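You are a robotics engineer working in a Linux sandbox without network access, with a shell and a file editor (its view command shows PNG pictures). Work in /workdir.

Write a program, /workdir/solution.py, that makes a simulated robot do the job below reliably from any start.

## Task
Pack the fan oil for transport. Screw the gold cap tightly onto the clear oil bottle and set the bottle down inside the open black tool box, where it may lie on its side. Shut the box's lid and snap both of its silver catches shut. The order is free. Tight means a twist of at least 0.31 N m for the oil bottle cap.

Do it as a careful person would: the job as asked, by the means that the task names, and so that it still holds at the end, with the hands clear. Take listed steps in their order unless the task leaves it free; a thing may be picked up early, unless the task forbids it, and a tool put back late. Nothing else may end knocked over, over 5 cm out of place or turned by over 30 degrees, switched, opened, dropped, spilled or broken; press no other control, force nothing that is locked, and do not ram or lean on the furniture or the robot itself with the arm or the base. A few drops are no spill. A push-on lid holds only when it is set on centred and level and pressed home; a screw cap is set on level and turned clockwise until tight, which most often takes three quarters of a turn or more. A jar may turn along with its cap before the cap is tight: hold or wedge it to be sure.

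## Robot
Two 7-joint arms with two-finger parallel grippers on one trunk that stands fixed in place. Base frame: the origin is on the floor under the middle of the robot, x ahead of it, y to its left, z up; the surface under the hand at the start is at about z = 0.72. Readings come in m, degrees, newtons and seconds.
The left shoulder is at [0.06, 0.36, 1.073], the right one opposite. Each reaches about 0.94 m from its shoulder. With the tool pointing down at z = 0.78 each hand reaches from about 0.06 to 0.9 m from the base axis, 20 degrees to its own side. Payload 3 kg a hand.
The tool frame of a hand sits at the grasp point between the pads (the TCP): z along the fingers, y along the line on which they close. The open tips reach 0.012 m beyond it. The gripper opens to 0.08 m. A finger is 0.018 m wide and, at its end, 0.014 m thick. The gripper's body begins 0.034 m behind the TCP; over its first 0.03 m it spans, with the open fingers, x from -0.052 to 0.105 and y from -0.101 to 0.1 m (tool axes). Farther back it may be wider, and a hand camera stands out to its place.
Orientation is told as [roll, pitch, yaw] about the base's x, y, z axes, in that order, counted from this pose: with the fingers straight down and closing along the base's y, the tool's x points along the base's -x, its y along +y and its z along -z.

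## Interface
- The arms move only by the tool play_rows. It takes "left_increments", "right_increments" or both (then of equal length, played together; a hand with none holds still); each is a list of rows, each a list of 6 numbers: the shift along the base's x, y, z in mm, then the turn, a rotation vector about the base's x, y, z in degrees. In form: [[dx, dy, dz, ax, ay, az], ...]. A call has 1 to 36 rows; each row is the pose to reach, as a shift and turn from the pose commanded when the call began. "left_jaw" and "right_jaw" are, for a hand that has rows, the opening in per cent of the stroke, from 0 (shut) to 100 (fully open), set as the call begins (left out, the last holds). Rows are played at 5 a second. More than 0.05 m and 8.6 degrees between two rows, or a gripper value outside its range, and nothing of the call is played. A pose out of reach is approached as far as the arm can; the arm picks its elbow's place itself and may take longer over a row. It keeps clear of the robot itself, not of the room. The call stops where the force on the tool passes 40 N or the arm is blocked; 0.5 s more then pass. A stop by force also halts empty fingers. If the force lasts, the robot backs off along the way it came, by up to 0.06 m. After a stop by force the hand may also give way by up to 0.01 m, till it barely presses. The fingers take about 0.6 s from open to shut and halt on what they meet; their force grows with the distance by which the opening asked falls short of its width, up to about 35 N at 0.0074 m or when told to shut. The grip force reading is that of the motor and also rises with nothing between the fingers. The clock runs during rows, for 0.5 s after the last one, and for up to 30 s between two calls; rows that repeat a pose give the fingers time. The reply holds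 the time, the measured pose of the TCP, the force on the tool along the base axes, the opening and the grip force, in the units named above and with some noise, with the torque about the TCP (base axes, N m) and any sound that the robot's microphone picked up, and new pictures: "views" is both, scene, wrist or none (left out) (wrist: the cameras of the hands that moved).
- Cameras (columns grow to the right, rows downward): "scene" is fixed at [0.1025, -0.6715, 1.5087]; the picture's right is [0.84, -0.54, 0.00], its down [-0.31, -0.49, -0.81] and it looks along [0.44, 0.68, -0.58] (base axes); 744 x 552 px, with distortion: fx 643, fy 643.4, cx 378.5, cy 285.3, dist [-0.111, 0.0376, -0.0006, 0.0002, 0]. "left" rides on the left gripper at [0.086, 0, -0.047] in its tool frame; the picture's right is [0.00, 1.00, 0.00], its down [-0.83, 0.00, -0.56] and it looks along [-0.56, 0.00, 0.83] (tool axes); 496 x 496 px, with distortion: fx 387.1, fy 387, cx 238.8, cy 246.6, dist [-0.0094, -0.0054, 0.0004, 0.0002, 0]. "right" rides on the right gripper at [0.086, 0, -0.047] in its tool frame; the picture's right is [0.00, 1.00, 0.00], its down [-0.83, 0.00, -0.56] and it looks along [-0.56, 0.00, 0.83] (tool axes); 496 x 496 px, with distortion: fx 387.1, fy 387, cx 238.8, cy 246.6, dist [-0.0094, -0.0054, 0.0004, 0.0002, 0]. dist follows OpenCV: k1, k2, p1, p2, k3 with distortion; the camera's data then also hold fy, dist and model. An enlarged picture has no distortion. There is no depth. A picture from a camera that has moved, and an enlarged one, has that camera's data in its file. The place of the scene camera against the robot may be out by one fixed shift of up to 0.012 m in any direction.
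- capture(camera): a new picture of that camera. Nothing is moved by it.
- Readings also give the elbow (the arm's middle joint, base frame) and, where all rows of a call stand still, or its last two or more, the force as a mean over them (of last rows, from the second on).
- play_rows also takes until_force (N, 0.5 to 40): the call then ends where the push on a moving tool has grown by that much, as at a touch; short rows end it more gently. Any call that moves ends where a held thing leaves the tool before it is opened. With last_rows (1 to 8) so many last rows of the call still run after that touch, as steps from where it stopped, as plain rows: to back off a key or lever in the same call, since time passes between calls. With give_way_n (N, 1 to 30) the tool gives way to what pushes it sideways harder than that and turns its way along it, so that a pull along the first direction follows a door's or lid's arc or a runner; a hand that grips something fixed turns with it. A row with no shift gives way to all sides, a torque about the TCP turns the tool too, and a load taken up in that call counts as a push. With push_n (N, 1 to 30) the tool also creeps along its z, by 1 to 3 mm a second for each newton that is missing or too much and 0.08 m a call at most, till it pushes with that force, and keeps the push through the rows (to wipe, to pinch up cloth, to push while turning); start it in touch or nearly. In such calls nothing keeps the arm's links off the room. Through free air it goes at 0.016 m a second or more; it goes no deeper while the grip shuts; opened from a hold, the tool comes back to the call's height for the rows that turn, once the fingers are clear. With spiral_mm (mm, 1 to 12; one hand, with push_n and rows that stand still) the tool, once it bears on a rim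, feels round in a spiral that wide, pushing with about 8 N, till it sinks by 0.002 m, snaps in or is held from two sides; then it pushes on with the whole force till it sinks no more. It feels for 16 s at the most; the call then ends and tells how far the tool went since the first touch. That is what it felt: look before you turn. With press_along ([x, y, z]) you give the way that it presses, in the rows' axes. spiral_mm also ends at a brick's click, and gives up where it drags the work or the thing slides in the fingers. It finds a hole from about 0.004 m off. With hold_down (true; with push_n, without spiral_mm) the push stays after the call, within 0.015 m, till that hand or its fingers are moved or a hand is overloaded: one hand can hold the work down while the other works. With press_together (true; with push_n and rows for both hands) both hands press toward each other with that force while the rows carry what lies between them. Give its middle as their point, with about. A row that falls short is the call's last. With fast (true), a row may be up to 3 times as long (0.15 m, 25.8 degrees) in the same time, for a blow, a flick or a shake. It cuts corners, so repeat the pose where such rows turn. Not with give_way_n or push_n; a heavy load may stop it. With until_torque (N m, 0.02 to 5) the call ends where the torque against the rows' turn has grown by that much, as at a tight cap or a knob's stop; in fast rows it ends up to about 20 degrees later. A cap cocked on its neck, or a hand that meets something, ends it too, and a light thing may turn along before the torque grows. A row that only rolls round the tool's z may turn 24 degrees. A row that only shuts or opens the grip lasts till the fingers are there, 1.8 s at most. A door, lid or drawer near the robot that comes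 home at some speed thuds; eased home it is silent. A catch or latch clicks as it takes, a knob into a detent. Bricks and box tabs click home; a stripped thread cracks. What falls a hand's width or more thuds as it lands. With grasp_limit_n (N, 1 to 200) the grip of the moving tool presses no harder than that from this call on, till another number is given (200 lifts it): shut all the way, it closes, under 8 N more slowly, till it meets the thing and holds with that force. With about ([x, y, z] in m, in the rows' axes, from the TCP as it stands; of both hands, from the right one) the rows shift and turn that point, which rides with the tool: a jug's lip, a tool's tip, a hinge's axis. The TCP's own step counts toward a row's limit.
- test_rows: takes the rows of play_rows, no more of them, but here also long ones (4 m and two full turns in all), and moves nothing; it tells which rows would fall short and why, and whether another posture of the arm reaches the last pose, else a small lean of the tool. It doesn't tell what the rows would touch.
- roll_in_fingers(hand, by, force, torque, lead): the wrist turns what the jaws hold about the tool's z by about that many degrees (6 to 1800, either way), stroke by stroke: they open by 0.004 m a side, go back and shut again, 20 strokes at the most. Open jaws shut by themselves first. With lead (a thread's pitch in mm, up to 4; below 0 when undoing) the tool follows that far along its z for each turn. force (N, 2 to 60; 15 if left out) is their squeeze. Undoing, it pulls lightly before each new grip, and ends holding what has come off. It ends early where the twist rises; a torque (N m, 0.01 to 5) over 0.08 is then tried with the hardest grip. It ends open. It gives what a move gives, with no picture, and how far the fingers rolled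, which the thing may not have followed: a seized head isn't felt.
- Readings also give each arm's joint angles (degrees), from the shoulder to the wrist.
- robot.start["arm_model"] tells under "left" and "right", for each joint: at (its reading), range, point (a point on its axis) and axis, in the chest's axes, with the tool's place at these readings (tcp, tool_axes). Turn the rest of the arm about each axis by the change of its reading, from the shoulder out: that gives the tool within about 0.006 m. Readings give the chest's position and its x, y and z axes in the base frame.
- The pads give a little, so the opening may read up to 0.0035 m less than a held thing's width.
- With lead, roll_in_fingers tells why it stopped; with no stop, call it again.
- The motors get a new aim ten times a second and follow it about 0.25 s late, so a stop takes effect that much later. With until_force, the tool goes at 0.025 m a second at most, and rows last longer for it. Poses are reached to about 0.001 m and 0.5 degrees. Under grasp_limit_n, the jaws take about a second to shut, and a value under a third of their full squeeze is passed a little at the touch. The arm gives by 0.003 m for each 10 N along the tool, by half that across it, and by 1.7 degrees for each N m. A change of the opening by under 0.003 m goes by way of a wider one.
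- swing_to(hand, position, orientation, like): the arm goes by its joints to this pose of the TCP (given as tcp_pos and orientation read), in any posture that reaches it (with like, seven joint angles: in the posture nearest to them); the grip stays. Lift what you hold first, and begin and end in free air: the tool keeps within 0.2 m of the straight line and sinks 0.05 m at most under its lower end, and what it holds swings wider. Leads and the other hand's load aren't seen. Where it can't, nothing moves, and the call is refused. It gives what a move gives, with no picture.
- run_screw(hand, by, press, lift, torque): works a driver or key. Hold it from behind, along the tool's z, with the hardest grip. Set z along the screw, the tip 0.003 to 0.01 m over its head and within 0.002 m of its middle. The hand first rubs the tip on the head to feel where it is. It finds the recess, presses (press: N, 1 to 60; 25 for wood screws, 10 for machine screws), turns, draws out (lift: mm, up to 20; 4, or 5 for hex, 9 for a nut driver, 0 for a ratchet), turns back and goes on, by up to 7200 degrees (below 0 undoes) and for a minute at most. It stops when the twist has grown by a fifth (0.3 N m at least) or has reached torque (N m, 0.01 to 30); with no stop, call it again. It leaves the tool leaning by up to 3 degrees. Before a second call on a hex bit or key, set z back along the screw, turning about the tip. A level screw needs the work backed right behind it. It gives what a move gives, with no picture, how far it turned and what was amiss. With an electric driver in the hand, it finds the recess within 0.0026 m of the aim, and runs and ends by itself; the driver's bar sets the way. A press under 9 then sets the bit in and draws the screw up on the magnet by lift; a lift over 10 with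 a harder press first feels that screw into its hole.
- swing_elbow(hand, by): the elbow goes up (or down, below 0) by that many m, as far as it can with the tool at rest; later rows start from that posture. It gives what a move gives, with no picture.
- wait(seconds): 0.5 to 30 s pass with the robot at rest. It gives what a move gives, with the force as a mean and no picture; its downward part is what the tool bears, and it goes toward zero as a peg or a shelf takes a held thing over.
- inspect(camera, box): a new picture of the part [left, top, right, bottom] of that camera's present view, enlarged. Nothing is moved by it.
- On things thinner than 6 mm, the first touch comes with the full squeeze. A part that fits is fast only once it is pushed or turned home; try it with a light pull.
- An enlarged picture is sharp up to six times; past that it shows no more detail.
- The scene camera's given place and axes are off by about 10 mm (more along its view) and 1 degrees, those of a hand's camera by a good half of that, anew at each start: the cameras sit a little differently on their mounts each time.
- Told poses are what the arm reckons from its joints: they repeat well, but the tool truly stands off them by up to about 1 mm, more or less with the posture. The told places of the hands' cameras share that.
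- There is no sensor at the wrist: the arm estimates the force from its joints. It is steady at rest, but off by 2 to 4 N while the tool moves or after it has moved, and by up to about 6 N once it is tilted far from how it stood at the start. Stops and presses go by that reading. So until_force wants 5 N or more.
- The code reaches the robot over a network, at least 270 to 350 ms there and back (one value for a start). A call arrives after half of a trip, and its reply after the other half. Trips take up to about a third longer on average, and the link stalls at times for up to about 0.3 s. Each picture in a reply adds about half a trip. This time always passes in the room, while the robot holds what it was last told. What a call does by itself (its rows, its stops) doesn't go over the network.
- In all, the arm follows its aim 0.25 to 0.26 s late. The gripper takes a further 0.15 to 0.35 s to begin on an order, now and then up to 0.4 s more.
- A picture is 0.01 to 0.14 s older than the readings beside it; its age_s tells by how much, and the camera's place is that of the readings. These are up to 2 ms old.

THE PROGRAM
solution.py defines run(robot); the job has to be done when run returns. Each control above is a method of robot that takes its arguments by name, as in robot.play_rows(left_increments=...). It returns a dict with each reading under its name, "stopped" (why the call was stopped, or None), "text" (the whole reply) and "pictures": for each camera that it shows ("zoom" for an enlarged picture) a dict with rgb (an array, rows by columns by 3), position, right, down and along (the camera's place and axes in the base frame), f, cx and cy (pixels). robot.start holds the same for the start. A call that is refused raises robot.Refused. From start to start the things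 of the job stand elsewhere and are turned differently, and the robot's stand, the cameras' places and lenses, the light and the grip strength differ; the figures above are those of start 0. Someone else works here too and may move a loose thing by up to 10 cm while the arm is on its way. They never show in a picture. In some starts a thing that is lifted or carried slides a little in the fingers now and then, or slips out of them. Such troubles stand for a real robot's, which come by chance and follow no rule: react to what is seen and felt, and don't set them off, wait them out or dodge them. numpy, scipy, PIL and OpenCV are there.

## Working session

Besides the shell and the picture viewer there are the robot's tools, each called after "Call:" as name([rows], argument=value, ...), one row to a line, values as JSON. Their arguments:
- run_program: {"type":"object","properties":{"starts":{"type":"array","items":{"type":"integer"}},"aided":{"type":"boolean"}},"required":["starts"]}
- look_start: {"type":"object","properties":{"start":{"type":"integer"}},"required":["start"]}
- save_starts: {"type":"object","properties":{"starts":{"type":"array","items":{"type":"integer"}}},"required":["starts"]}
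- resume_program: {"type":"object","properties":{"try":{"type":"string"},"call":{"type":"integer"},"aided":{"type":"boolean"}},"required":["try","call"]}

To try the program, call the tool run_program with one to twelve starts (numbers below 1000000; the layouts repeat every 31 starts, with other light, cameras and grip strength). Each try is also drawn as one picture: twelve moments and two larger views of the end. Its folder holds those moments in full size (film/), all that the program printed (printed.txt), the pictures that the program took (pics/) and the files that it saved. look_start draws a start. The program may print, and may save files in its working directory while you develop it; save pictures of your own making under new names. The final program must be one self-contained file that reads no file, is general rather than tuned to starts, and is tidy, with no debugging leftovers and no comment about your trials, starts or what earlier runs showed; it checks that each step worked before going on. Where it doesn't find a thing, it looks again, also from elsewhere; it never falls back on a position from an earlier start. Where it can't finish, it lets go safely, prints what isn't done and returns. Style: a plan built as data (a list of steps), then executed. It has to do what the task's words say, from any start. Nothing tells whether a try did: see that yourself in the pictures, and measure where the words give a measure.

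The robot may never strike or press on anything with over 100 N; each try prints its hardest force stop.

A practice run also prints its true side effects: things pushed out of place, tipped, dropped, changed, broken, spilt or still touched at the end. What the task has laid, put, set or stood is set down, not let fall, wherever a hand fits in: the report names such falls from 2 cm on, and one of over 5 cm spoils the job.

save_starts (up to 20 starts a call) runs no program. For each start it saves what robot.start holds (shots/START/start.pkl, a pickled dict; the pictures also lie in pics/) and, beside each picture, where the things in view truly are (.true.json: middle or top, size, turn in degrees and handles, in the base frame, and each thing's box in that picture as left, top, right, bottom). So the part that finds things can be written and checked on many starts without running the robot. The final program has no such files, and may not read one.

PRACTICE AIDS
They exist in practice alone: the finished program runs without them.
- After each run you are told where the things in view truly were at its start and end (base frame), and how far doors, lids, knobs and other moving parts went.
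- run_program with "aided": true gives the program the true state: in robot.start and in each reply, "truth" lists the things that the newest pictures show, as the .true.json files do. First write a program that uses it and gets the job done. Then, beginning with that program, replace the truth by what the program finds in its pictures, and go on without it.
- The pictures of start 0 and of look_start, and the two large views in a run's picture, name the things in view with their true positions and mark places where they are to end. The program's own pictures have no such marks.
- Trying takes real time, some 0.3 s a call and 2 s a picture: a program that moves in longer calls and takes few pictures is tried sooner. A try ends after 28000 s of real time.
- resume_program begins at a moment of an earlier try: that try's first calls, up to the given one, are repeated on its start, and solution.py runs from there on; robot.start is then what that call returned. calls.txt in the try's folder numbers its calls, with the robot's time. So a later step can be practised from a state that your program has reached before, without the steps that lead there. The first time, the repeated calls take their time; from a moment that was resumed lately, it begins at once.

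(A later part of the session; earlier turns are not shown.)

```bash
cd /workdir; wc -l src/*.py; cat src/a_head.py src/f_job.py
```

```text
  258 src/a_head.py
  447 src/b_vision.py
  213 src/c_arms.py
  126 src/d_hand.py
  115 src/e_ways.py
  667 src/f_job.py
 1826 total
"""Pack the fan oil: cap the bottle, stand it in the tool box, shut the lid, snap the catches.

The left hand starts the cap on the standing bottle. The right hand lifts the bottle by its
cap and tightens it while the left hand holds the body, then stands it in the box. The lid is
lowered between open fingers and each catch is pushed up until it clicks.

Units are metres, degrees and newtons; places are in the base frame unless said otherwise.
"""
import contextlib
import heapq
import itertools
import warnings
from dataclasses import dataclass, replace
from functools import cached_property, partial
from operator import itemgetter
from typing import Callable, NamedTuple

import cv2
import numpy as np
from scipy import ndimage
from scipy.optimize import least_squares
from scipy.spatial.transform import Rotation

# ---------------------------------------------------------------- sizes

HANDS = ("left", "right")
UP = np.array([0.0, 0.0, 1.0])
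TABLE_Z = 0.72
TABLE_AREA = ((0.28, 1.0), (-0.65, 0.7))      # x and y between which things are looked for
MAP_STEP = 0.005

JAW_STROKE = 0.08
FINGER_HALF_WIDTH = 0.009

CAP_RADIUS, CAP_HEIGHT = 0.0123, 0.024
BOTTLE_RADIUS, BOTTLE_HEIGHT = 0.0195, 0.133
BOTTLE_PROFILE = ((0.0175, 0.0), (0.0195, 0.003), (0.0195, 0.098), (0.0175, 0.104))
RING_RADIUS, RING_HEIGHT = 0.0123, 0.110      # the gold ring at the foot of the neck
NECK_RADIUS = 0.0105
THREAD_HEIGHT = 0.1155                        # of the cap's rim where the thread begins
CAP_ON_BOTTLE = 0.125                         # the height of the cap's middle when it is screwed down
TIGHT_TORQUE = 0.31

BOX_HALF_LENGTH, BOX_HALF_WIDTH, BOX_HEIGHT = 0.2, 0.105, 0.123
BOX_FLOOR = 0.004
LID_THICKNESS, LID_OPEN = 0.056, 105.0
CATCH_PLACES = (-0.112, 0.112)                # along the box's front
CATCH_PIVOT = (0.108, 0.103)                  # before the box's middle, above the table
CATCH_LENGTH, CATCH_HALF_WIDTH = 0.048, 0.023

# ---------------------------------------------------------------- geometry

FINGERS_DOWN = np.diag([-1.0, 1.0, -1.0])


class Pose(NamedTuple):
    """A place and three axes (the columns of R)."""
    p: np.ndarray
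    R: np.ndarray

    def __matmul__(self, inner):
        """A pose that is given in this frame, in the base frame."""
        return Pose(self.to_base(inner.p), self.R @ inner.R)

    def rows(self, index):
        return Pose(self.p[index], self.R[index])

    def shifted(self, shift):
        return Pose(self.p + shift, self.R)

    def to_base(self, points):
        return self.p + np.asarray(points) @ self.R.T

    def from_base(self, points):
        return (np.asarray(points) - self.p) @ self.R


def unit(v):
    return v / np.maximum(np.linalg.norm(v, axis=-1, keepdims=True), 1e-12)


def turn(axis, degrees):
    return Rotation.from_rotvec(unit(np.asarray(axis, float)) * degrees, degrees=True).as_matrix()


def turn_between(before, after):
    """The rotation vector, in degrees about the base axes, from one set of axes to another."""
    return Rotation.from_matrix(after @ before.swapaxes(-1, -2)).as_rotvec(degrees=True)


def heading(degrees):
    return turn(UP, degrees)[:, 0]


def bearing(v):
    return float(np.degrees(np.arctan2(v[1], v[0])))


def level_distance(a, b):
    return np.linalg.norm((a - b)[..., :2], axis=-1)


def above(place, height):
    """The point at this height over a place on the table."""
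    return np.array([place[0], place[1], TABLE_Z + height])


def pointing_down(yaw, lean=0.0):
    """Tool axes whose camera looks toward yaw; a lean swings the tips toward the camera."""
    return turn(UP, yaw) @ turn([0, 1, 0], lean) @ FINGERS_DOWN


def between(start, end, step, angle):
    """Poses evenly spread along the straight way from start (left out) to end."""
    shift, twist = end.p - start.p, turn_between(start.R, end.R)
    count = int(np.ceil(max(np.linalg.norm(shift, axis=-1).max() / step,
                            np.linalg.norm(twist, axis=-1).max() / angle, 1)))
    return [Pose(start.p + shift * t, Rotation.from_rotvec(twist * t, degrees=True).as_matrix() @ start.R)
            for t in np.arange(1, count + 1) / count]


def through(poses, step=0.02, angle=8.0):
    """The way through these poses, without the first, in short steps."""
    return [pose for a, b in zip(poses, poses[1:]) for pose in between(a, b, step, angle)]


def revolved(profile, count=48):
    """Points on the surface of revolution about z with these (radius, height) pairs."""
    a = np.linspace(0, 2 * np.pi, count, endpoint=False)
    return np.vstack([np.c_[r * np.cos(a), r * np.sin(a), np.full(count, z)] for r, z in profile])


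def grid(area, step):
    """The points of a level grid, as an array of rows (x) by columns (y) by 3, at z = 0."""
    x, y = np.meshgrid(*(np.arange(lo, hi + step / 2, step) for lo, hi in area), indexing="ij")
    return np.stack([x, y, np.zeros_like(x)], -1)


def around(place, reach):
    return [(middle - reach, middle + reach) for middle in place[:2]]


def best_of(points, score):
    index = np.unravel_index(np.argmax(score), score.shape)
    return points[index], float(score[index])


class Block(NamedTuple):
    """A solid cuboid between two corners of a frame, grown all round by a radius."""
    frame: Pose
    low: tuple
    high: tuple
    radius: float = 0.0

    def corners(self):
        ends = zip(np.array(self.low) - self.radius, np.array(self.high) + self.radius)
        return self.frame.to_base(list(itertools.product(*ends)))

    def balls(self):
        """Rows of centre and radius of balls that fill the block."""
        sides = [np.linspace(low, high, int(np.ceil((high - low) / 0.025)) + 1)
                 for low, high in zip(self.low, self.high)]
        centres = self.frame.to_base(list(itertools.product(*sides)))
        return np.c_[centres, np.full(len(centres), self.radius)]

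    def distance(self, points):
        local = self.frame.from_base(points)
        x, y, z = np.moveaxis(np.maximum(np.array(self.low) - local, local - np.array(self.high)), -1, 0)
        outside = np.sqrt(np.maximum(x, 0) ** 2 + np.maximum(y, 0) ** 2 + np.maximum(z, 0) ** 2)
        return outside + np.minimum(np.maximum(np.maximum(x, y), z), 0) - self.radius


def along(place, axis):
    """A frame at this place whose z is the axis."""
    return Pose(np.asarray(place, float), Rotation.align_vectors(unit(axis), UP)[0].as_matrix())


def capsule(start, end, radius):
    return Block(along(start, end - start), (0, 0, 0), (0, 0, np.linalg.norm(end - start)), radius)


@dataclass(frozen=True)
class ToolBox:
    """The box's frame has x along its length and y toward its hinge; the lid's is on the hinge."""
    x: float
    y: float
    yaw: float
    lid: float = LID_OPEN

    @cached_property
    def frame(self):
        return Pose(above((self.x, self.y), 0), turn(UP, self.yaw))

    @cached_property
    def lid_frame(self):
        hinge = self.frame.to_base([0, BOX_HALF_WIDTH + 0.001, BOX_HEIGHT + 0.001])
        return Pose(hinge, self.frame.R @ turn([1, 0, 0], -self.lid))

    def moved(self, along, across, turned):
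        x, y, _ = self.frame.to_base([along, across, 0])
        return ToolBox(x, y, self.yaw + turned, self.lid)

    def holds(self, point):
        return self.body_block().distance(above(point, BOX_HEIGHT / 2)) < -0.008

    def standing(self, place):
        """The pose of a bottle that stands at this place, in the box or on the table."""
        return along(above(place, BOX_FLOOR * self.holds(place)), UP)

    def catch_frame(self, place):
        """On a catch's pivot, with y pointing away from the box."""
        pivot = self.frame.to_base([place, -CATCH_PIVOT[0], CATCH_PIVOT[1]])
        return Pose(pivot, turn(UP, self.yaw + 180))

    def body_block(self):
        return Block(self.frame, (-BOX_HALF_LENGTH, -BOX_HALF_WIDTH, 0),
                     (BOX_HALF_LENGTH, BOX_HALF_WIDTH, BOX_HEIGHT))

    def wall_blocks(self):
        """The four walls, and the floor with the tools that lie on it."""
        x, y = BOX_HALF_LENGTH - 0.003, BOX_HALF_WIDTH - 0.003
        walls = [((-x, s * y, 0), (x, s * y, BOX_HEIGHT - 0.003)) for s in (-1, 1)]
        walls += [((s * x, -y, 0), (s * x, y, BOX_HEIGHT - 0.003)) for s in (-1, 1)]
        return [Block(self.frame, low, high, 0.003) for low, high in (*walls, ((-x, -y, 0), (x, y, 0.09)))]

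    def lid_blocks(self):
        r, width = 0.008, 2 * BOX_HALF_WIDTH + 0.001
        shell = Block(self.lid_frame, (r - BOX_HALF_LENGTH, r - width, r),
                      (BOX_HALF_LENGTH - r, -r, LID_THICKNESS - r), r)
        ledge = Block(self.lid_frame, (-0.135, -width - 0.006, 0), (0.135, -width, 0.02))
        handle = Block(self.lid_frame, (-0.08, -0.12, 0.05), (0.08, -0.092, 0.087))
        return [shell, ledge, handle]

    def catch_blocks(self):
        return [Block(self.catch_frame(place), (-CATCH_HALF_WIDTH, 0, -0.008),
                      (CATCH_HALF_WIDTH, CATCH_LENGTH, 0.024)) for place in CATCH_PLACES]

    def blocks(self):
        return [*self.wall_blocks(), *self.lid_blocks(), *self.catch_blocks()]

    def hulls(self):
        """Sets of points whose convex hulls are the dark of the box's opening and of its lid."""
        hulls = [self.frame.to_base(OPENING_POINTS), self.lid_frame.to_base(LID_POINTS)]
        return hulls if self.lid else [np.vstack(hulls)]


def box_shell(profile, corner=0.013):
    """Points round the box's plan whose corners have these (radius, height) pairs."""
    middles = np.array([[sx * (BOX_HALF_LENGTH - corner), sy * (BOX_HALF_WIDTH - corner), 0]
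                        for sx in (-1, 1) for sy in (-1, 1)])
    return (middles[:, None] + revolved(profile, 8)).reshape(-1, 3)


OPENING_POINTS = box_shell(((0.01, BOX_HEIGHT - 0.001),))
LID_POINTS = box_shell(((0.01, 0.001), (0.01, LID_THICKNESS - 0.01), (0.007, LID_THICKNESS - 0.004),
                        (0.001, LID_THICKNESS - 0.001))) - [0, BOX_HALF_WIDTH + 0.001, 0]


# ---------------------------------------------------------------- what is known

CAPPED = "the cap is set on the bottle"
SCREWED = "the cap is screwed down"
TIGHT = "the cap is tight"
STOWED = "the bottle is in the box"
SHUT = "the lid is shut"
SNAPPED = ("the left catch is shut", "the right catch is shut")

UNSEEN = Block(ORIGIN, (0.25, -2, 0), (2, 2, 1.08))     # all that may stand on the table
CAMERA_PLACE, CAMERA_AXIS = np.array([0.086, 0, -0.047]), np.array([-0.56, 0, 0.83])


class Job:
    """The two hands, what they have found out, and what they have done."""

    def __init__(self, robot):
        self.hands = self.left, self.right = [Hand(robot, name) for name in HANDS]
        self.done = set()
        self.surveys = 0
        self.views = []             # of the last survey
        self.edge = None            # of the table
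        self.free = None            # a map of how far each place on it is from any thing
        self.box = None
        self.bottle = None          # its foot and axis, while it is out of the hands
        self.cap = None             # its middle and axis, while it lies loose

    def mark(self, fact, true):
        self.done = self.done | {fact} if true else self.done - {fact}

    def other(self, hand):
        return self.right if hand is self.left else self.left

    def fixtures(self, ground=SMALL_THINGS):
        return [*FIXTURES, ground, *(self.box.blocks() if self.box else [UNSEEN])]

    def standing_bottle(self):
        return [bottle_block(self.bottle)] if self.bottle else []

    def room(self, hand, ground=SMALL_THINGS, bottle=True):
        """What the hand's arm has to keep clear of."""
        other = self.other(hand)
        blocks = self.fixtures(ground) + other.arm.blocks(other.posture, other.parts)
        return blocks + self.standing_bottle() if bottle else blocks

    def near_edge(self, place):
        """A cost for having a thing near the table's edge or beyond it."""
        return 10 * max(0.15 - self.edge.from_base(place)[0], 0.0)

    def cramped(self, place):
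        """A cost for standing the bottle near the box or near the table's edge."""
        gap = clearance(self.box.blocks(), place + np.outer([0.1, 0.2, 0.3], UP), 0)
        fits = min(gap, self.edge.from_base(place)[0]) > 0.035
        return ramp(gap, 0.16, 0.03) + self.near_edge(place) if fits else np.inf

    def gap_to_things(self, places):
        return ndimage.map_coordinates(self.free, (places[:, :2] - np.min(TABLE_AREA, axis=1)).T / MAP_STEP, order=1)

    def free_spots(self, near):
        """Places on the table round this one where a thing can be put, each with a cost, the best first."""
        places = grid(around(near, 0.3), 0.02).reshape(-1, 3) + above((0, 0), 0)
        spots = [(place, self.cramped(place) + ramp(gap, 0.08, 0) + 3 * level_distance(place, near))
                 for place, gap in zip(places, self.gap_to_things(places)) if gap > 0.035]
        return sorted((spot for spot in spots if np.isfinite(spot[1])), key=itemgetter(1))

    def among_things(self, options, radius):
        """Makes those ways dearer whose open fingers come down near other things."""
        tips = np.outer([-1, 1], [0, radius + SLACK, 0])
        return [Option(way, cost + ramp(self.gap_to_things(way[1].to_base(tips)), 0.015, 0).sum())
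                for way, cost in options]

    def park(self, *hands):
        for hand in hands:
            if np.abs(hand.posture - hand.home).max() > 3:
                hand.travel(hand.home, self.room(hand))

    def best_hand(self, options, fixed, opening, moving=None):
        """The hand that does one of the options best once the other is parked, and its move or None."""
        plans = [(hand, hand.plan(options, fixed + other.arm.blocks(other.home, other.parts), opening, moving=moving))
                 for hand, other in itertools.permutations(self.hands)]
        note("hands", [plan[1] and plan[1].cost for plan in plans])
        return min(plans, key=lambda plan: plan[1].cost if plan[1] else np.inf)

    def lanes(self, hand, goal):
        """For each of a few heights, the best clear way for the tool's load to a goal, with its cost."""
        start, room = hand.pose, self.room(hand)
        hanging = start.p[2] - start.to_base(hand.load.frame.p)[2]
        corners = self.box.frame.to_base([[x, y, 0] for x in (-0.25, 0.25) for y in (-0.2, 0.08, 0.26)])
        for level in (goal[2], *(TABLE_Z + hanging + height for height in (0.06, 0.15, 0.19, 0.37))):
            lanes = []
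            for first, second in itertools.product([start.p, *corners], [goal, *corners]):
                places = np.array([(x, y, level) for x, y, _ in (start.p, first, second, goal)])
                length = np.linalg.norm(np.diff(places, axis=0), axis=1).sum()
                lanes.append((places, 10 * (level - hanging - TABLE_Z) * (0.2 + length)
< truncated lines 360-602 >
...p, lying=True), cap.p, 0.2, bearing(cap.R[:, 2]))
        job.cap = cap
        if cap.R[2, 2] > 0.5:
            return
        yaws = [bearing(cap.R[:, 2])] if lying else YAWS[::2]
        options = [option for yaw in yaws for option in raising_ways(cap.p, yaw, 0, 70, [(cap.p + 0.004 * UP, 0)])]
        hand, move = plan_on_table(job, options)
        if move:
            move_on_table(job, hand, move)
        elif not make_room_at_cap(job, 0.16):
            job.cap = along(draw_out(job, cap, 0, [0], CAP_RADIUS), UP)
    raise Trouble("the cap doesn't come to stand on its rim")


def pick_cap(job):
    hand = job.left
    hand.grip(CAP_OPENING)
    middle = sight(job, hand, spot_cap, job.cap.p, (0.07, 0.11, 0.15))
    grips = [(Pose(middle + CAP_GRIP * UP, pointing_down(yaw, lean)), lean)
             for yaw in YAWS for lean in (-20, -10, 0, 12, 24, 34)]
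    options = [Option([grip.shifted(0.06 * UP), grip], abs(lean) / 40) for grip, lean in grips]
    take(job, hand, hand.plan(job.among_things(options, CAP_RADIUS), job.room(hand, TABLE)))
    tool = hand.taken_at = hand.pose
    hand.load, job.cap = cap_block(along(tool.from_base(middle) * [1, 0, 1], UP @ tool.R)), None


def feel_for_neck(hand, seat):
    """Dabs the held cap down wherever the neck most likely is, until it goes over the neck."""
    places = grid(around(seat.p, 0.005), 0.0002) + seat.p * UP
    likely = np.exp(-np.linalg.norm(places - seat.p, axis=-1) / 0.0015)
    height = 0.028
    for _ in range(30):
        place, _ = best_of(places, ndimage.uniform_filter(likely, 7))
        hand.settle(Pose(place + (height + 0.0075) * UP, seat.R), within=0.0006)
        hand.play([hand.pose.shifted(-(height + 0.0155) * UP)], step=0.003, until_force=6)
        note("seat", hand.pose.p - seat.p)
        height = hand.pose.p[2] - seat.p[2]
        if height < BOTTLE_HEIGHT - THREAD_HEIGHT - 0.004:
            return height > -0.005
        likely *= np.maximum(ramp(level_distance(places, hand.pose.p), 0.0005, 0.0011), 0.03)
        hand.play([hand.pose.shifted(0.006 * UP)])
    return False


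def set_cap_on(job):
    hand = job.left
    ring = sight(job, hand, spot_ring, above(job.bottle.p, RING_HEIGHT))
    job.bottle = job.box.standing(ring)
    held = hand.load.frame
    lean = np.degrees(np.arctan2(held.R[0, 2], -held.R[2, 2]))
    seats = [Pose(above(ring, THREAD_HEIGHT + CAP_HEIGHT / 2) - R @ held.p, R)
             for R in (pointing_down(yaw, lean) for yaw in YAWS)]
    options = [Option([seat.shifted(0.045 * UP), seat]) for seat in seats]
    over, seat = job.approach(hand, hand.plan(options, job.room(hand, bottle=False), CAP_OPENING))
    note(hand.look() and "")
    require(feel_for_neck(hand, seat), "the cap didn't go over the neck")
    hand.let_go()
    hand.go(over)
    job.done.add(CAPPED)


def screw_cap_down(job):
    """Turns the cap, pressing lightly, through the three quarters of a turn that its thread takes."""
    hand, turned = job.left, 0
    while turned < 270:
        place = sight_capped_bottle(job, hand) + 0.008 * UP
        options = [option for size in (280, 140, 95, 60) for option in strokes(place, size, 0.04)]
        _, start, halfway, *_ = take(job, hand, hand.plan(options, job.room(hand, bottle=False), CAP_OPENING))
        half = turn_between(start.R, halfway.R)[2]
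        for _ in range(2):
            hand.play([hand.pose._replace(R=turn(UP, half) @ hand.pose.R)], push_n=8)
            note("stroke", half, hand.pose.p - start.p)
        hand.release(hand.pose.shifted(0.05 * UP), ease=0.0025)
        turned -= 2 * half
    job.done.add(SCREWED)


# ---------------------------------------------------------------- steps: the bottle

def stand_bottle_up(job):
    """Raises the capped bottle if it has fallen over."""
    for _ in range(4):
        if job.bottle:
            return
        hand = min(job.hands, key=lambda hand: level_distance(hand.arm.points[0], job.cap.p))
        bottle = examine(job, hand, spot_lying_bottle, job.cap.p, 0.3)
        places = [above(bottle.to_base(length * UP), 0) for length in (0.02, 0.06, 0.11)]
        spots = [(place, job.cramped(place)) for place in places]
        hand, move = plan_on_table(job, raising_ways(bottle.p, bearing(bottle.R[:, 2]), CAP_ON_BOTTLE, 90, spots))
        if move:
            job.bottle = job.box.standing(move_on_table(job, hand, move))
        else:
            job.cap = along(draw_out(job, bottle, CAP_ON_BOTTLE, (0.06, 0.04, 0.02), BOTTLE_RADIUS), UP)
    require(job.bottle, "there is no room to raise the bottle")


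def pick_bottle(job, hand):
    middle = sight_capped_bottle(job, hand)
    options = [Option([Pose(middle + rise * UP, pointing_down(yaw)) for rise in (0.055, 0)]) for yaw in YAWS]
    take(job, hand, hand.plan(options, job.room(hand, bottle=False), CAP_OPENING))
    hand.taken_at = hand.pose
    hand.load, job.bottle = bottle_block(along(CAP_ON_BOTTLE * UP, -UP)), None


def set_down(job, hand, options):
    """Lowers the load along the best of the options until it bears, and lets go. Gives its pose."""
    _, down = job.approach(hand, hand.plan(options, job.room(hand, TABLE), CAP_OPENING))
    note(hand.look() and "")
    require(hand.touch(down.shifted(-0.012 * UP)), "nothing bears the load")
    require(hand.pose.p[2] < down.p[2] + 0.035, "something is in the way")
    note("down", hand.pose.p - down.p)
    thing = hand.pose @ hand.load.frame
    hand.release(down.shifted(0.06 * UP))
    return thing


def stand_bottle(job, hand, spots, rise):
    """Stands the held bottle on the best of these (place, cost) spots, coming from rise over it."""
    options = [Option([Pose(spot - R @ hand.load.frame.p + height * UP, R) for height in (rise, 0)], cost)
               for spot, cost in sorted(spots, key=itemgetter(1))[:16] for R in map(pointing_down, YAWS)]
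    job.bottle = job.box.standing(set_down(job, hand, options).p)
    note("stood", job.bottle.p)


def bring_bottle_near(job):
    """Where the right hand can't well get at the bottle, the left one stands it where it can."""
    def in_reach(place):
        move = job.right.plan(strokes(place + CAP_ON_BOTTLE * UP, 70, 0.075), job.fixtures())
        return move and move.cost < 1.9

    if in_reach(job.bottle.p):
        return
    shoulder = job.right.arm.points[0]
    spots = [(place, cost + ramp(level_distance(place, shoulder), 0.68, 0.8))
             for place, cost in job.free_spots(job.bottle.p) if level_distance(place, shoulder) < 0.77]
    spots = list(itertools.islice((spot for spot in sorted(spots, key=itemgetter(1)) if in_reach(spot[0])), 4))
    require(spots, "there is no free place for the bottle between the hands")
    pick_bottle(job, job.left)
    stand_bottle(job, job.left, spots, 0.06)


def plan_tightening(job):
    """Moves for the left hand to hold the hanging bottle and for the right one to turn its cap."""
    left, right, plans = job.left, job.right, []
    here = right.pose.p
    places = [above(place, height) for place in grid(around(here, 0.21), 0.07).reshape(-1, 3)
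              for height in (0.17, 0.26)]
    costs = [3 * np.linalg.norm(place - here) + 5 * (place - here)[2] + job.near_edge(place) for place in places]
    fixed = job.fixtures()
    for cost, place in sorted(zip(costs, places), key=itemgetter(0)):
        hold = left.plan([Option([level_grip(place - back * heading(yaw), yaw) for back in (0.11, 0)])
                          for yaw in YAWS], fixed, JAW_STROKE)
        twist = hold and right.plan(strokes(place + (CAP_ON_BOTTLE - BODY_GRIP) * UP, TWIST_STROKE),
                                    fixed + left.arm.blocks(hold.last, GRIPPER), CAP_OPENING)
        if twist:
            plans.append((hold.cost + twist.cost + cost, hold, twist))
        if len(plans) > 5:
            break
    require(plans, "there is no room for both hands at the bottle")
    note("tighten plans", [plan[0] for plan in plans])
    return min(plans, key=itemgetter(0))[1:]


def twist_cap(hand, start):
    """Turns the cap bit by bit, taking new grips as needed, and yields the twist that the two arms feel."""
    for stroke in range(6):
        if stroke or np.linalg.norm(hand.pose.p - start.p) > 0.004:
            hand.grip(0.036)
            hand.play([start], angle=20)
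            hand.grip(0)
        readings = []
        for angle in range(0, TWIST_STROKE + 1, 6):
            if not (hand.holds(CAP_RADIUS) and hand.play([Pose(start.p, turn(UP, -angle) @ start.R)] * 4)):
                break
            readings.append((hand.reply["right_ft_torque"][2] - hand.reply["left_ft_torque"][2]) / 2)
            yield readings[-1] - readings[0]


def tighten_cap(job):
    """Twists on well past the first reading over the mark, since one reading may be the arm's own friction."""
    left, right = job.hands
    hold, twist = plan_tightening(job)
    start, *_ = job.approach(right, twist)
    right.go(start)
    note("tighten at", start.p)
    slide = spot_slide(right.look(), right.pose @ right.load.frame)
    job.mark(SCREWED, slide is not None)
    require(SCREWED in job.done, "the bottle didn't come along with its cap")
    if slide > 0.005:
        right.go(start.shifted(slide * UP))
    left.grip(JAW_STROKE)
    back, grip = job.approach(left, hold)
    left.go(grip)
    left.grip(0)
    require(left.holds(BOTTLE_RADIUS), "the left hand missed the bottle")
    bottle, right.load, twists = right.load, None, []
    for felt in twist_cap(right, start):
        twists.append(felt)
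        hard = [value for value in twists if value > TIGHT_TORQUE]
        if len(hard) >= 10 or min(twists[-2:]) > 2.2 * TIGHT_TORQUE:
            print(f"The cap took a twist of {np.median(hard):.2f} N m.")
            job.done.add(TIGHT)
            break
    note("twists", np.round(twists, 2))
    right.load = bottle
    right.play([Pose(start.p, turn(UP, 2) @ right.pose.R)] * 2)
    left.grip(JAW_STROKE)
    left.go(back)
    note(left.look() and "")
    job.park(left)
    require(TIGHT in job.done, "the cap doesn't get tight")


def stow_bottle(job):
    floor = job.box.frame.to_base(grid(((-0.19, 0.19), (-0.094, 0.094)), 0.004) + BOX_FLOOR * UP)
    free = free_room(job.views, job.box, floor + 0.004 * UP, 0.004)
    peaks = (free > 0.028) & (free == ndimage.maximum_filter(free, 7))
    spots = [(spot, (0.045 - room) / 0.03 + np.linalg.norm(spot - job.right.pose.p))
             for spot, room in zip(floor[peaks], free[peaks])]
    require(spots, "there is no free place in the box")
    stand_bottle(job, job.right, spots, BOX_HEIGHT + 0.025)
    middle, gold = find_cap([job.right.look(), *look_at_box(job)], job.box)
    note("stowed", job.box.frame.from_base(job.bottle.p), job.box.frame.from_base(middle), gold)
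    require(gold > 0.45 and job.box.holds(middle), "the bottle isn't seen in the box")
    job.done.add(STOWED)


# ---------------------------------------------------------------- steps: the box

def check_lid(job):
    look_at_box(job)
    require(SHUT in job.done, "the lid is open")


def shut_lid(job):
    angles = np.linspace(LID_OPEN, 10, 17)
    moving = [replace(job.box, lid=angle).blocks() for angle in (angles[0], *angles, angles[-1])]
    hand, move = job.best_hand(lid_ways(job.box, angles), [*FIXTURES, SMALL_THINGS], JAW_STROKE, moving)
    way = job.bring_up(hand, move, JAW_STROKE)
    note(hand.look() and "")
    require(not hand.touch(way[1]), "the fingers met the lid")
    hand.go(*way[2:-1], angle=5)
    note(hand.look() and "")
    hand.go(way[-1], step=0.006)
    job.box = replace(job.box, lid=0)
    check_lid(job)


def snap_catch(job, index):
    fixed = [*FIXTURES, SMALL_THINGS, job.box.body_block(), *job.box.lid_blocks()]
    for depth in (0.014, 0.011):
        options = catch_ways(job.box.catch_frame(CATCH_PLACES[index]), depth)
        hand, move = job.best_hand(options, fixed, 0)
        way = job.bring_up(hand, move, 0)
        note(hand.look() and "")
        hand.go(way[1])
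        hand.play(way[2:], step=0.005)
        heard = hand.reply.get("heard")
        note("catch", heard, hand.reply["stopped"], hand.look() and "")
        if "click" in str(heard):
            return job.done.add(SNAPPED[index])
    raise Trouble("the catch didn't click")


def free_hands(job):
    """Puts back what the hands hold, and takes them clear."""
    for hand in job.hands:
        with contextlib.suppress(Trouble):
            hand.play([hand.pose])
        if hand.load:
            set_down(job, hand, [Option([hand.taken_at.shifted(0.06 * UP), hand.taken_at])])
        elif hand.pose.p[2] < UNSEEN.high[2]:
            hand.let_go()
            hand.play([hand.pose.shifted(-0.07 * hand.pose.R[:, 2])], step=0.01)
        job.park(hand)


# ---------------------------------------------------------------- the plan

class Step(NamedTuple):
    name: str
    action: Callable
    serves: str = ""        # the step is left out once this holds


PLAN = [
    Step("free the hands", free_hands),
    Step("find the things", find_things),
    Step("make room for a hand at the cap", make_room_at_cap, CAPPED),
    Step("see that the cap stands on its rim", stand_cap_up, CAPPED),
    Step("pick up the cap", pick_cap, CAPPED),
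    Step("set the cap on the bottle", set_cap_on, CAPPED),
    Step("screw the cap down", screw_cap_down, SCREWED),
    Step("see that the bottle stands", stand_bottle_up, STOWED),
    Step("bring the bottle near the right hand", bring_bottle_near, STOWED),
    Step("pick up the bottle", lambda job: pick_bottle(job, job.right), STOWED),
    Step("tighten the cap", tighten_cap, TIGHT),
    Step("stand the bottle in the box", stow_bottle, STOWED),
    Step("shut the lid", shut_lid, SHUT),
    Step("snap the left catch", partial(snap_catch, index=0), SNAPPED[0]),
    Step("snap the right catch", partial(snap_catch, index=1), SNAPPED[1]),
    Step("check the lid", check_lid),
    Step("take the hands clear", free_hands),
]
TRIES = 5


def run(robot):
    """Takes the steps in turn. After a trouble it begins again, leaving out what is done.

    When a step has used up its tries, only the last one is still taken.
    """
    job, steps, failed = Job(robot), list(PLAN), []
    while steps:
        step = steps.pop(0)
        try:
            if step.serves not in job.done:
                note("STEP", step.name)
                step.action(job)
        except (Trouble, robot.Refused, ValueError) as trouble:
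            print(f"Couldn't {step.name}: {trouble}")
            note("TROUBLE", trouble, _tb.format_exc() if isinstance(trouble, ValueError) else "")
            failed.append(step)
            if failed.count(step) < TRIES:
                steps = list(PLAN)
            else:
                steps = steps[-1:]
            for hand in job.hands:
                hand.variety = 0.3 * failed.count(step)
    undone = [fact for fact in (TIGHT, STOWED, SHUT, *SNAPPED) if fact not in job.done]
    print("Not achieved: " + "; ".join(undone) if undone else "The oil is packed.")
```

```bash
cd /workdir; sed -n 95,350p src/f_job.py
```

```text
                              + max(map(self.near_edge, places))))
            for places, cost in sorted(lanes, key=itemgetter(1)):
                points = np.vstack(np.linspace(places[:-1], places[1:], 25))
                tools = Pose(points, np.tile(start.R, (len(points), 1, 1)))
                if tool_clearance(room, tools, [hand.load]).min() > 0.015:
                    yield np.array([start.p, *places, goal]), cost
                    break

    def approach(self, hand, move):
        """Takes the hand to the beginning of a move, and gives the move's way.

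        A load is carried slowly, as low as it can be, and over the table.
        """
        require(move, f"the {hand.name} hand can't get there")
        goal = move.way[0]
        if hand.load:
            options = [Option(turning_along(places, hand.pose.R, goal.R, turns), cost + abs(turns))
                       for places, cost in self.lanes(hand, goal.p) for turns in (-1, 0, 1)]
            carry = hand.plan(options, self.room(hand, TABLE), onward=True)
            note("carry", len(options), carry and (carry.cost, max(pose.p[2] for pose in carry.way), np.round(carry.last - move.first)))
            if carry:
                hand.go(*carry.way[1:])
                note("carried", np.round(hand.posture - move.first))
                if hand.plan([Option(move.way)], move.room, onward=True):
                    return move.way
        hand.travel(move.first, self.room(hand))
        return move.way

    def bring_up(self, hand, move, opening):
        """Parks the other hand and takes this one, opened so wide, to the beginning of a move. Gives its way."""
        self.park(self.other(hand))
        hand.grip(opening)
        return self.approach(hand, move)

    def look_at(self, hand, point, distance, sides, leans=(0,)):
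        """Yields views of a point from those of these sides that the hand can reach."""
        self.park(self.other(hand))
        for side in sides:
            options = []
            for yaw, lean in itertools.product((-40, -20, 0, 20, 40), leans):
                R = pointing_down(side + yaw, lean)
                eye = point - distance * R @ CAMERA_AXIS
                if not behind_box(eye, point, self.box) and not behind(self.standing_bottle(), eye, point):
                    options.append(Option([Pose(eye - R @ CAMERA_PLACE, R)], abs(yaw) / 100))
            move = hand.plan(options, self.room(hand))
            if move:
                self.approach(hand, move)
                yield hand.look()


# ---------------------------------------------------------------- steps: looking

SURVEY = ((0.50, 0.45, -65, 0), (0.56, 0.22, 0, 28), (0.50, 0.02, 60, 0), (0.37, 0.22, 0, 0))
SURVEY_SHIFTS = ((0, 0, 0), (0.06, 0.08, -25), (0.03, -0.08, 25))


def survey(job):
    """Looks over the table with both hand cameras, each time from somewhat different places."""
    ahead, aside, turned = SURVEY_SHIFTS[job.surveys % len(SURVEY_SHIFTS)]
    job.views, job.surveys = [], job.surveys + 1
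    for hand in job.hands:
        views = [hand.look()]
        for x, y, yaw, lean in SURVEY:
            pose = Pose(np.array([x + ahead, hand.side * (y + aside) - 0.03, 1.24]),
                        pointing_down(hand.side * (yaw + turned), lean))
            move = hand.plan([Option([pose])], job.room(hand))
            if move:
                job.approach(hand, move)
                views.append(hand.look())
        job.park(hand)
        if not hand.mount.any():
            hand.mount = calibrate(views)
        job.views += [view.remounted(hand.mount) for view in views]


def locate_box(job, views):
    fits = [refind_box(views, replace(job.box, lid=lid)) for lid in (0, LID_OPEN)] if job.box else [find_box(views)]
    box, share = max(fits, key=itemgetter(1))
    note("box", box, [fit[1] for fit in fits])
    require(share > 0.38, "the tool box isn't seen")
    job.box = box
    job.mark(SHUT, box.lid == 0)


def find_things(job):
    survey(job)
    locate_box(job, job.views)
    job.bottle = job.cap = None
    if SHUT in job.done:
        return
    job.edge, clearness = find_table_edge(job.views, job.box)
    note("edge", job.edge.p, bearing(job.edge.R[:, 0]), clearness)
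    require(clearness > 0.25, "the table's edge isn't seen")
    job.free = free_room(job.views, job.box, grid(TABLE_AREA, MAP_STEP) + above((0, 0), 0.008), MAP_STEP)
    middle, gold = find_cap(job.views, job.box)
    note("found", middle, gold)
    require(gold > 0.45, "the cap isn't seen")
    high = middle[2] > TABLE_Z + CAP_ON_BOTTLE - 0.015
    job.mark(CAPPED, high or SCREWED in job.done)
    job.mark(STOWED, TIGHT in job.done and job.box.holds(middle))
    if high:
        job.bottle = job.box.standing(middle)
    else:
        job.cap = along(above(middle, CAP_HEIGHT / 2), UP)
    if CAPPED not in job.done:
        place, pale = find_bottle(job.views, job.box)
        note("found", place, pale)
        require(pale > 0.6, "the bottle isn't seen")
        job.bottle = job.box.standing(place)


def examine(job, hand, spot, middle, distance, side=0):
    """Looks at a thing on the table from one side after another until it is spotted, and gives its pose."""
    for view in job.look_at(hand, middle, distance, side + np.array([0, 180, 90, -90])):
        pose = spot(view, job.box, middle)
        if pose:
            return pose
    raise Trouble("it isn't seen from close by")


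def sight(job, hand, spot, middle, heights=(0.07,)):
    """Takes a close look at a thing from two sides, and gives its middle.

    The camera's error turns with the tool, so the two sights together are free of it.
    """
    for _ in range(3):
        options = [Option([Pose(middle + height * UP, pointing_down(yaw + part * swing)) for part in (0, 1)],
                          60 / abs(swing) + 10 * height)
                   for yaw in YAWS for swing in (-130, -70, 70, 130) for height in heights]
        sights = []
        for pose in job.approach(hand, hand.plan(options, job.room(hand))):
            hand.go(pose)
            view = hand.look()
            middle = spot(view, job.box, middle)
            require(middle is not None, "it is no longer there")
            if level_distance(middle, pose.p) > 0.012:
                break
            sights.append((middle, view.tool.R))
        else:
            (first, first_axes), (middle, axes) = sights
            error = np.linalg.solve((first_axes - axes)[:2, :2], (first - middle)[:2])
            note("bias", error, middle - axes[:, :2] @ error)
            if np.linalg.norm(error) < 0.007:
                return middle - axes[:, :2] @ error
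    raise Trouble("the sights don't agree")


def sight_capped_bottle(job, hand):
    """Gives the middle of the cap on the standing bottle."""
    job.park(job.other(hand))
    middle = sight(job, hand, spot_cap, job.bottle.p + CAP_ON_BOTTLE * UP, (0.07, 0.13, 0.2))
    job.bottle = job.box.standing(middle)
    return middle


def look_at_box(job):
    views = list(job.look_at(job.right, job.box.frame.to_base([0, 0, 0.19]), 0.42, (-60, 60), (0, 15)))
    locate_box(job, views)
    return views


# ---------------------------------------------------------------- steps: the cap

def take(job, hand, move, radius=CAP_RADIUS):
    """Goes down the first leg of a move and shuts the fingers on a round thing. Gives the move's way."""
    way = over, grip, *_ = job.bring_up(hand, move, 2 * radius + SLACK)
    hand.go(grip.shifted(0.03 * unit(over.p - grip.p)))
    require(not hand.touch(grip), "the fingers met something")
    hand.settle(grip)
    hand.grip(0)
    note("take", hand.pose.p - grip.p, hand.width)
    require(hand.holds(radius), "the fingers missed")
    return way


def plan_on_table(job, options, radius=CAP_RADIUS):
    fixed = job.fixtures(TABLE) + job.standing_bottle()
    return job.best_hand(job.among_things(options, radius), fixed, 2 * radius + SLACK)


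def move_on_table(job, hand, move, radius=CAP_RADIUS):
    """Takes a round thing along a move and lets go once it bears, or else takes it back. Gives the grip's place."""
    _, grip, *way, clear = take(job, hand, move, radius)
    if not (hand.play(way, step=0.01, angle=5) and hand.holds(radius) and hand.touch(way[-1].shifted(-0.025 * UP))):
        hand.play([pose.shifted(0.04 * UP) for pose in (hand.pose, grip)], step=0.01, angle=5)
        if hand.holds(radius):
            hand.touch(grip)
        raise Trouble("it couldn't be set down there")
    note(hand.look() and "")
    hand.release(clear)
    return way[-1].p


def draw_out(job, thing, length, holds, radius):
    """Takes a lying thing to where the cap, a length along its axis, has more room. Gives the cap's new place.

    The holds are the lengths at which it may be taken.
    """
    def swept(way):
        _, grip, lifted, last, _ = way
        axis = grip.from_base(thing.to_base(np.linspace(0 * UP, length * UP, 5)))
        return np.array([pose.to_base(axis) for pose in (grip, *through([lifted, last]))])

    grips = [Pose(above(thing.to_base(hold * UP), LOW_GRIP), pointing_down(bearing(thing.R[:, 2]) + facing, lean))
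             for hold in holds for facing in (0, 180) for lean in (0, -15, 15, 30, 45)]
    options = []
    for way, cost in shifting_ways(grips, job.free_spots(grips[0].p), range(-135, 136, 45)):
        gaps = np.min([block.distance(swept(way)) for block in (job.box.body_block(), *job.standing_bottle())], axis=0)
        if gaps.min() >= min(gaps[0].min(), 0.03):
            options.append(Option(way, cost + 4 * ramp(gaps[-1, -1], 0.22, 0)))
    hand, move = plan_on_table(job, options, radius)
    move_on_table(job, hand, move, radius)
    return swept(move.way)[-1, -1]


def make_room_at_cap(job, room=0.08):
    """Moves the open bottle aside, just over the table, if it stands this close to the cap. Tells whether it did."""
    if level_distance(job.bottle.p, job.cap.p) > room:
        return False
    foot = above(sight(job, job.left, spot_ring, above(job.bottle.p, RING_HEIGHT)), 0)
    passing = min(0.045, level_distance(foot, job.cap.p) - 0.001)
    spots = [(place, cost) for place, cost in job.free_spots(foot + 0.05 * unit(job.box.frame.p - foot))
             if level_distance(place, job.cap.p) > room + 0.02
             and level_distance(np.linspace(foot, place), job.cap.p).min() > passing]
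    grips = [Pose(foot + NECK_GRIP * UP, pointing_down(yaw)) for yaw in YAWS]
    job.bottle = None
    hand, move = plan_on_table(job, shifting_ways(grips, spots), NECK_RADIUS)
    job.bottle = job.box.standing(move_on_table(job, hand, move, NECK_RADIUS))
    note("stood", job.bottle.p)
    return True


def stand_cap_up(job):
    """Tips a cap that has fallen over, a quarter turn at a time, until it stands on its rim.

    Along its axis a lying cap has the outline of an upright one, so it is looked at from two sides.
    """
    for _ in range(6):
        cap = min((examine(job, job.left, spot_loose_cap, job.cap.p, 0.2, side) for side in (-35, 35)),
                  key=lambda cap: abs(cap.R[2, 2]))
        lying = abs(cap.R[2, 2]) < 0.5
        if lying:
            cap = examine(job, job.left, partial(spot_loose_cap, lying=True), cap.p, 0.2, bearing(cap.R[:, 2]))
        job.cap = cap
        if cap.R[2, 2] > 0.5:
            return
        yaws = [bearing(cap.R[:, 2])] if lying else YAWS[::2]
        options = [option for yaw in yaws for option in raising_ways(cap.p, yaw, 0, 70, [(cap.p + 0.004 * UP, 0)])]
        hand, move = plan_on_table(job, options)
        if move:
            move_on_table(job, hand, move)
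        elif not make_room_at_cap(job, 0.16):
            job.cap = along(draw_out(job, cap, 0, [0], CAP_RADIUS), UP)
    raise Trouble("the cap doesn't come to stand on its rim")
```

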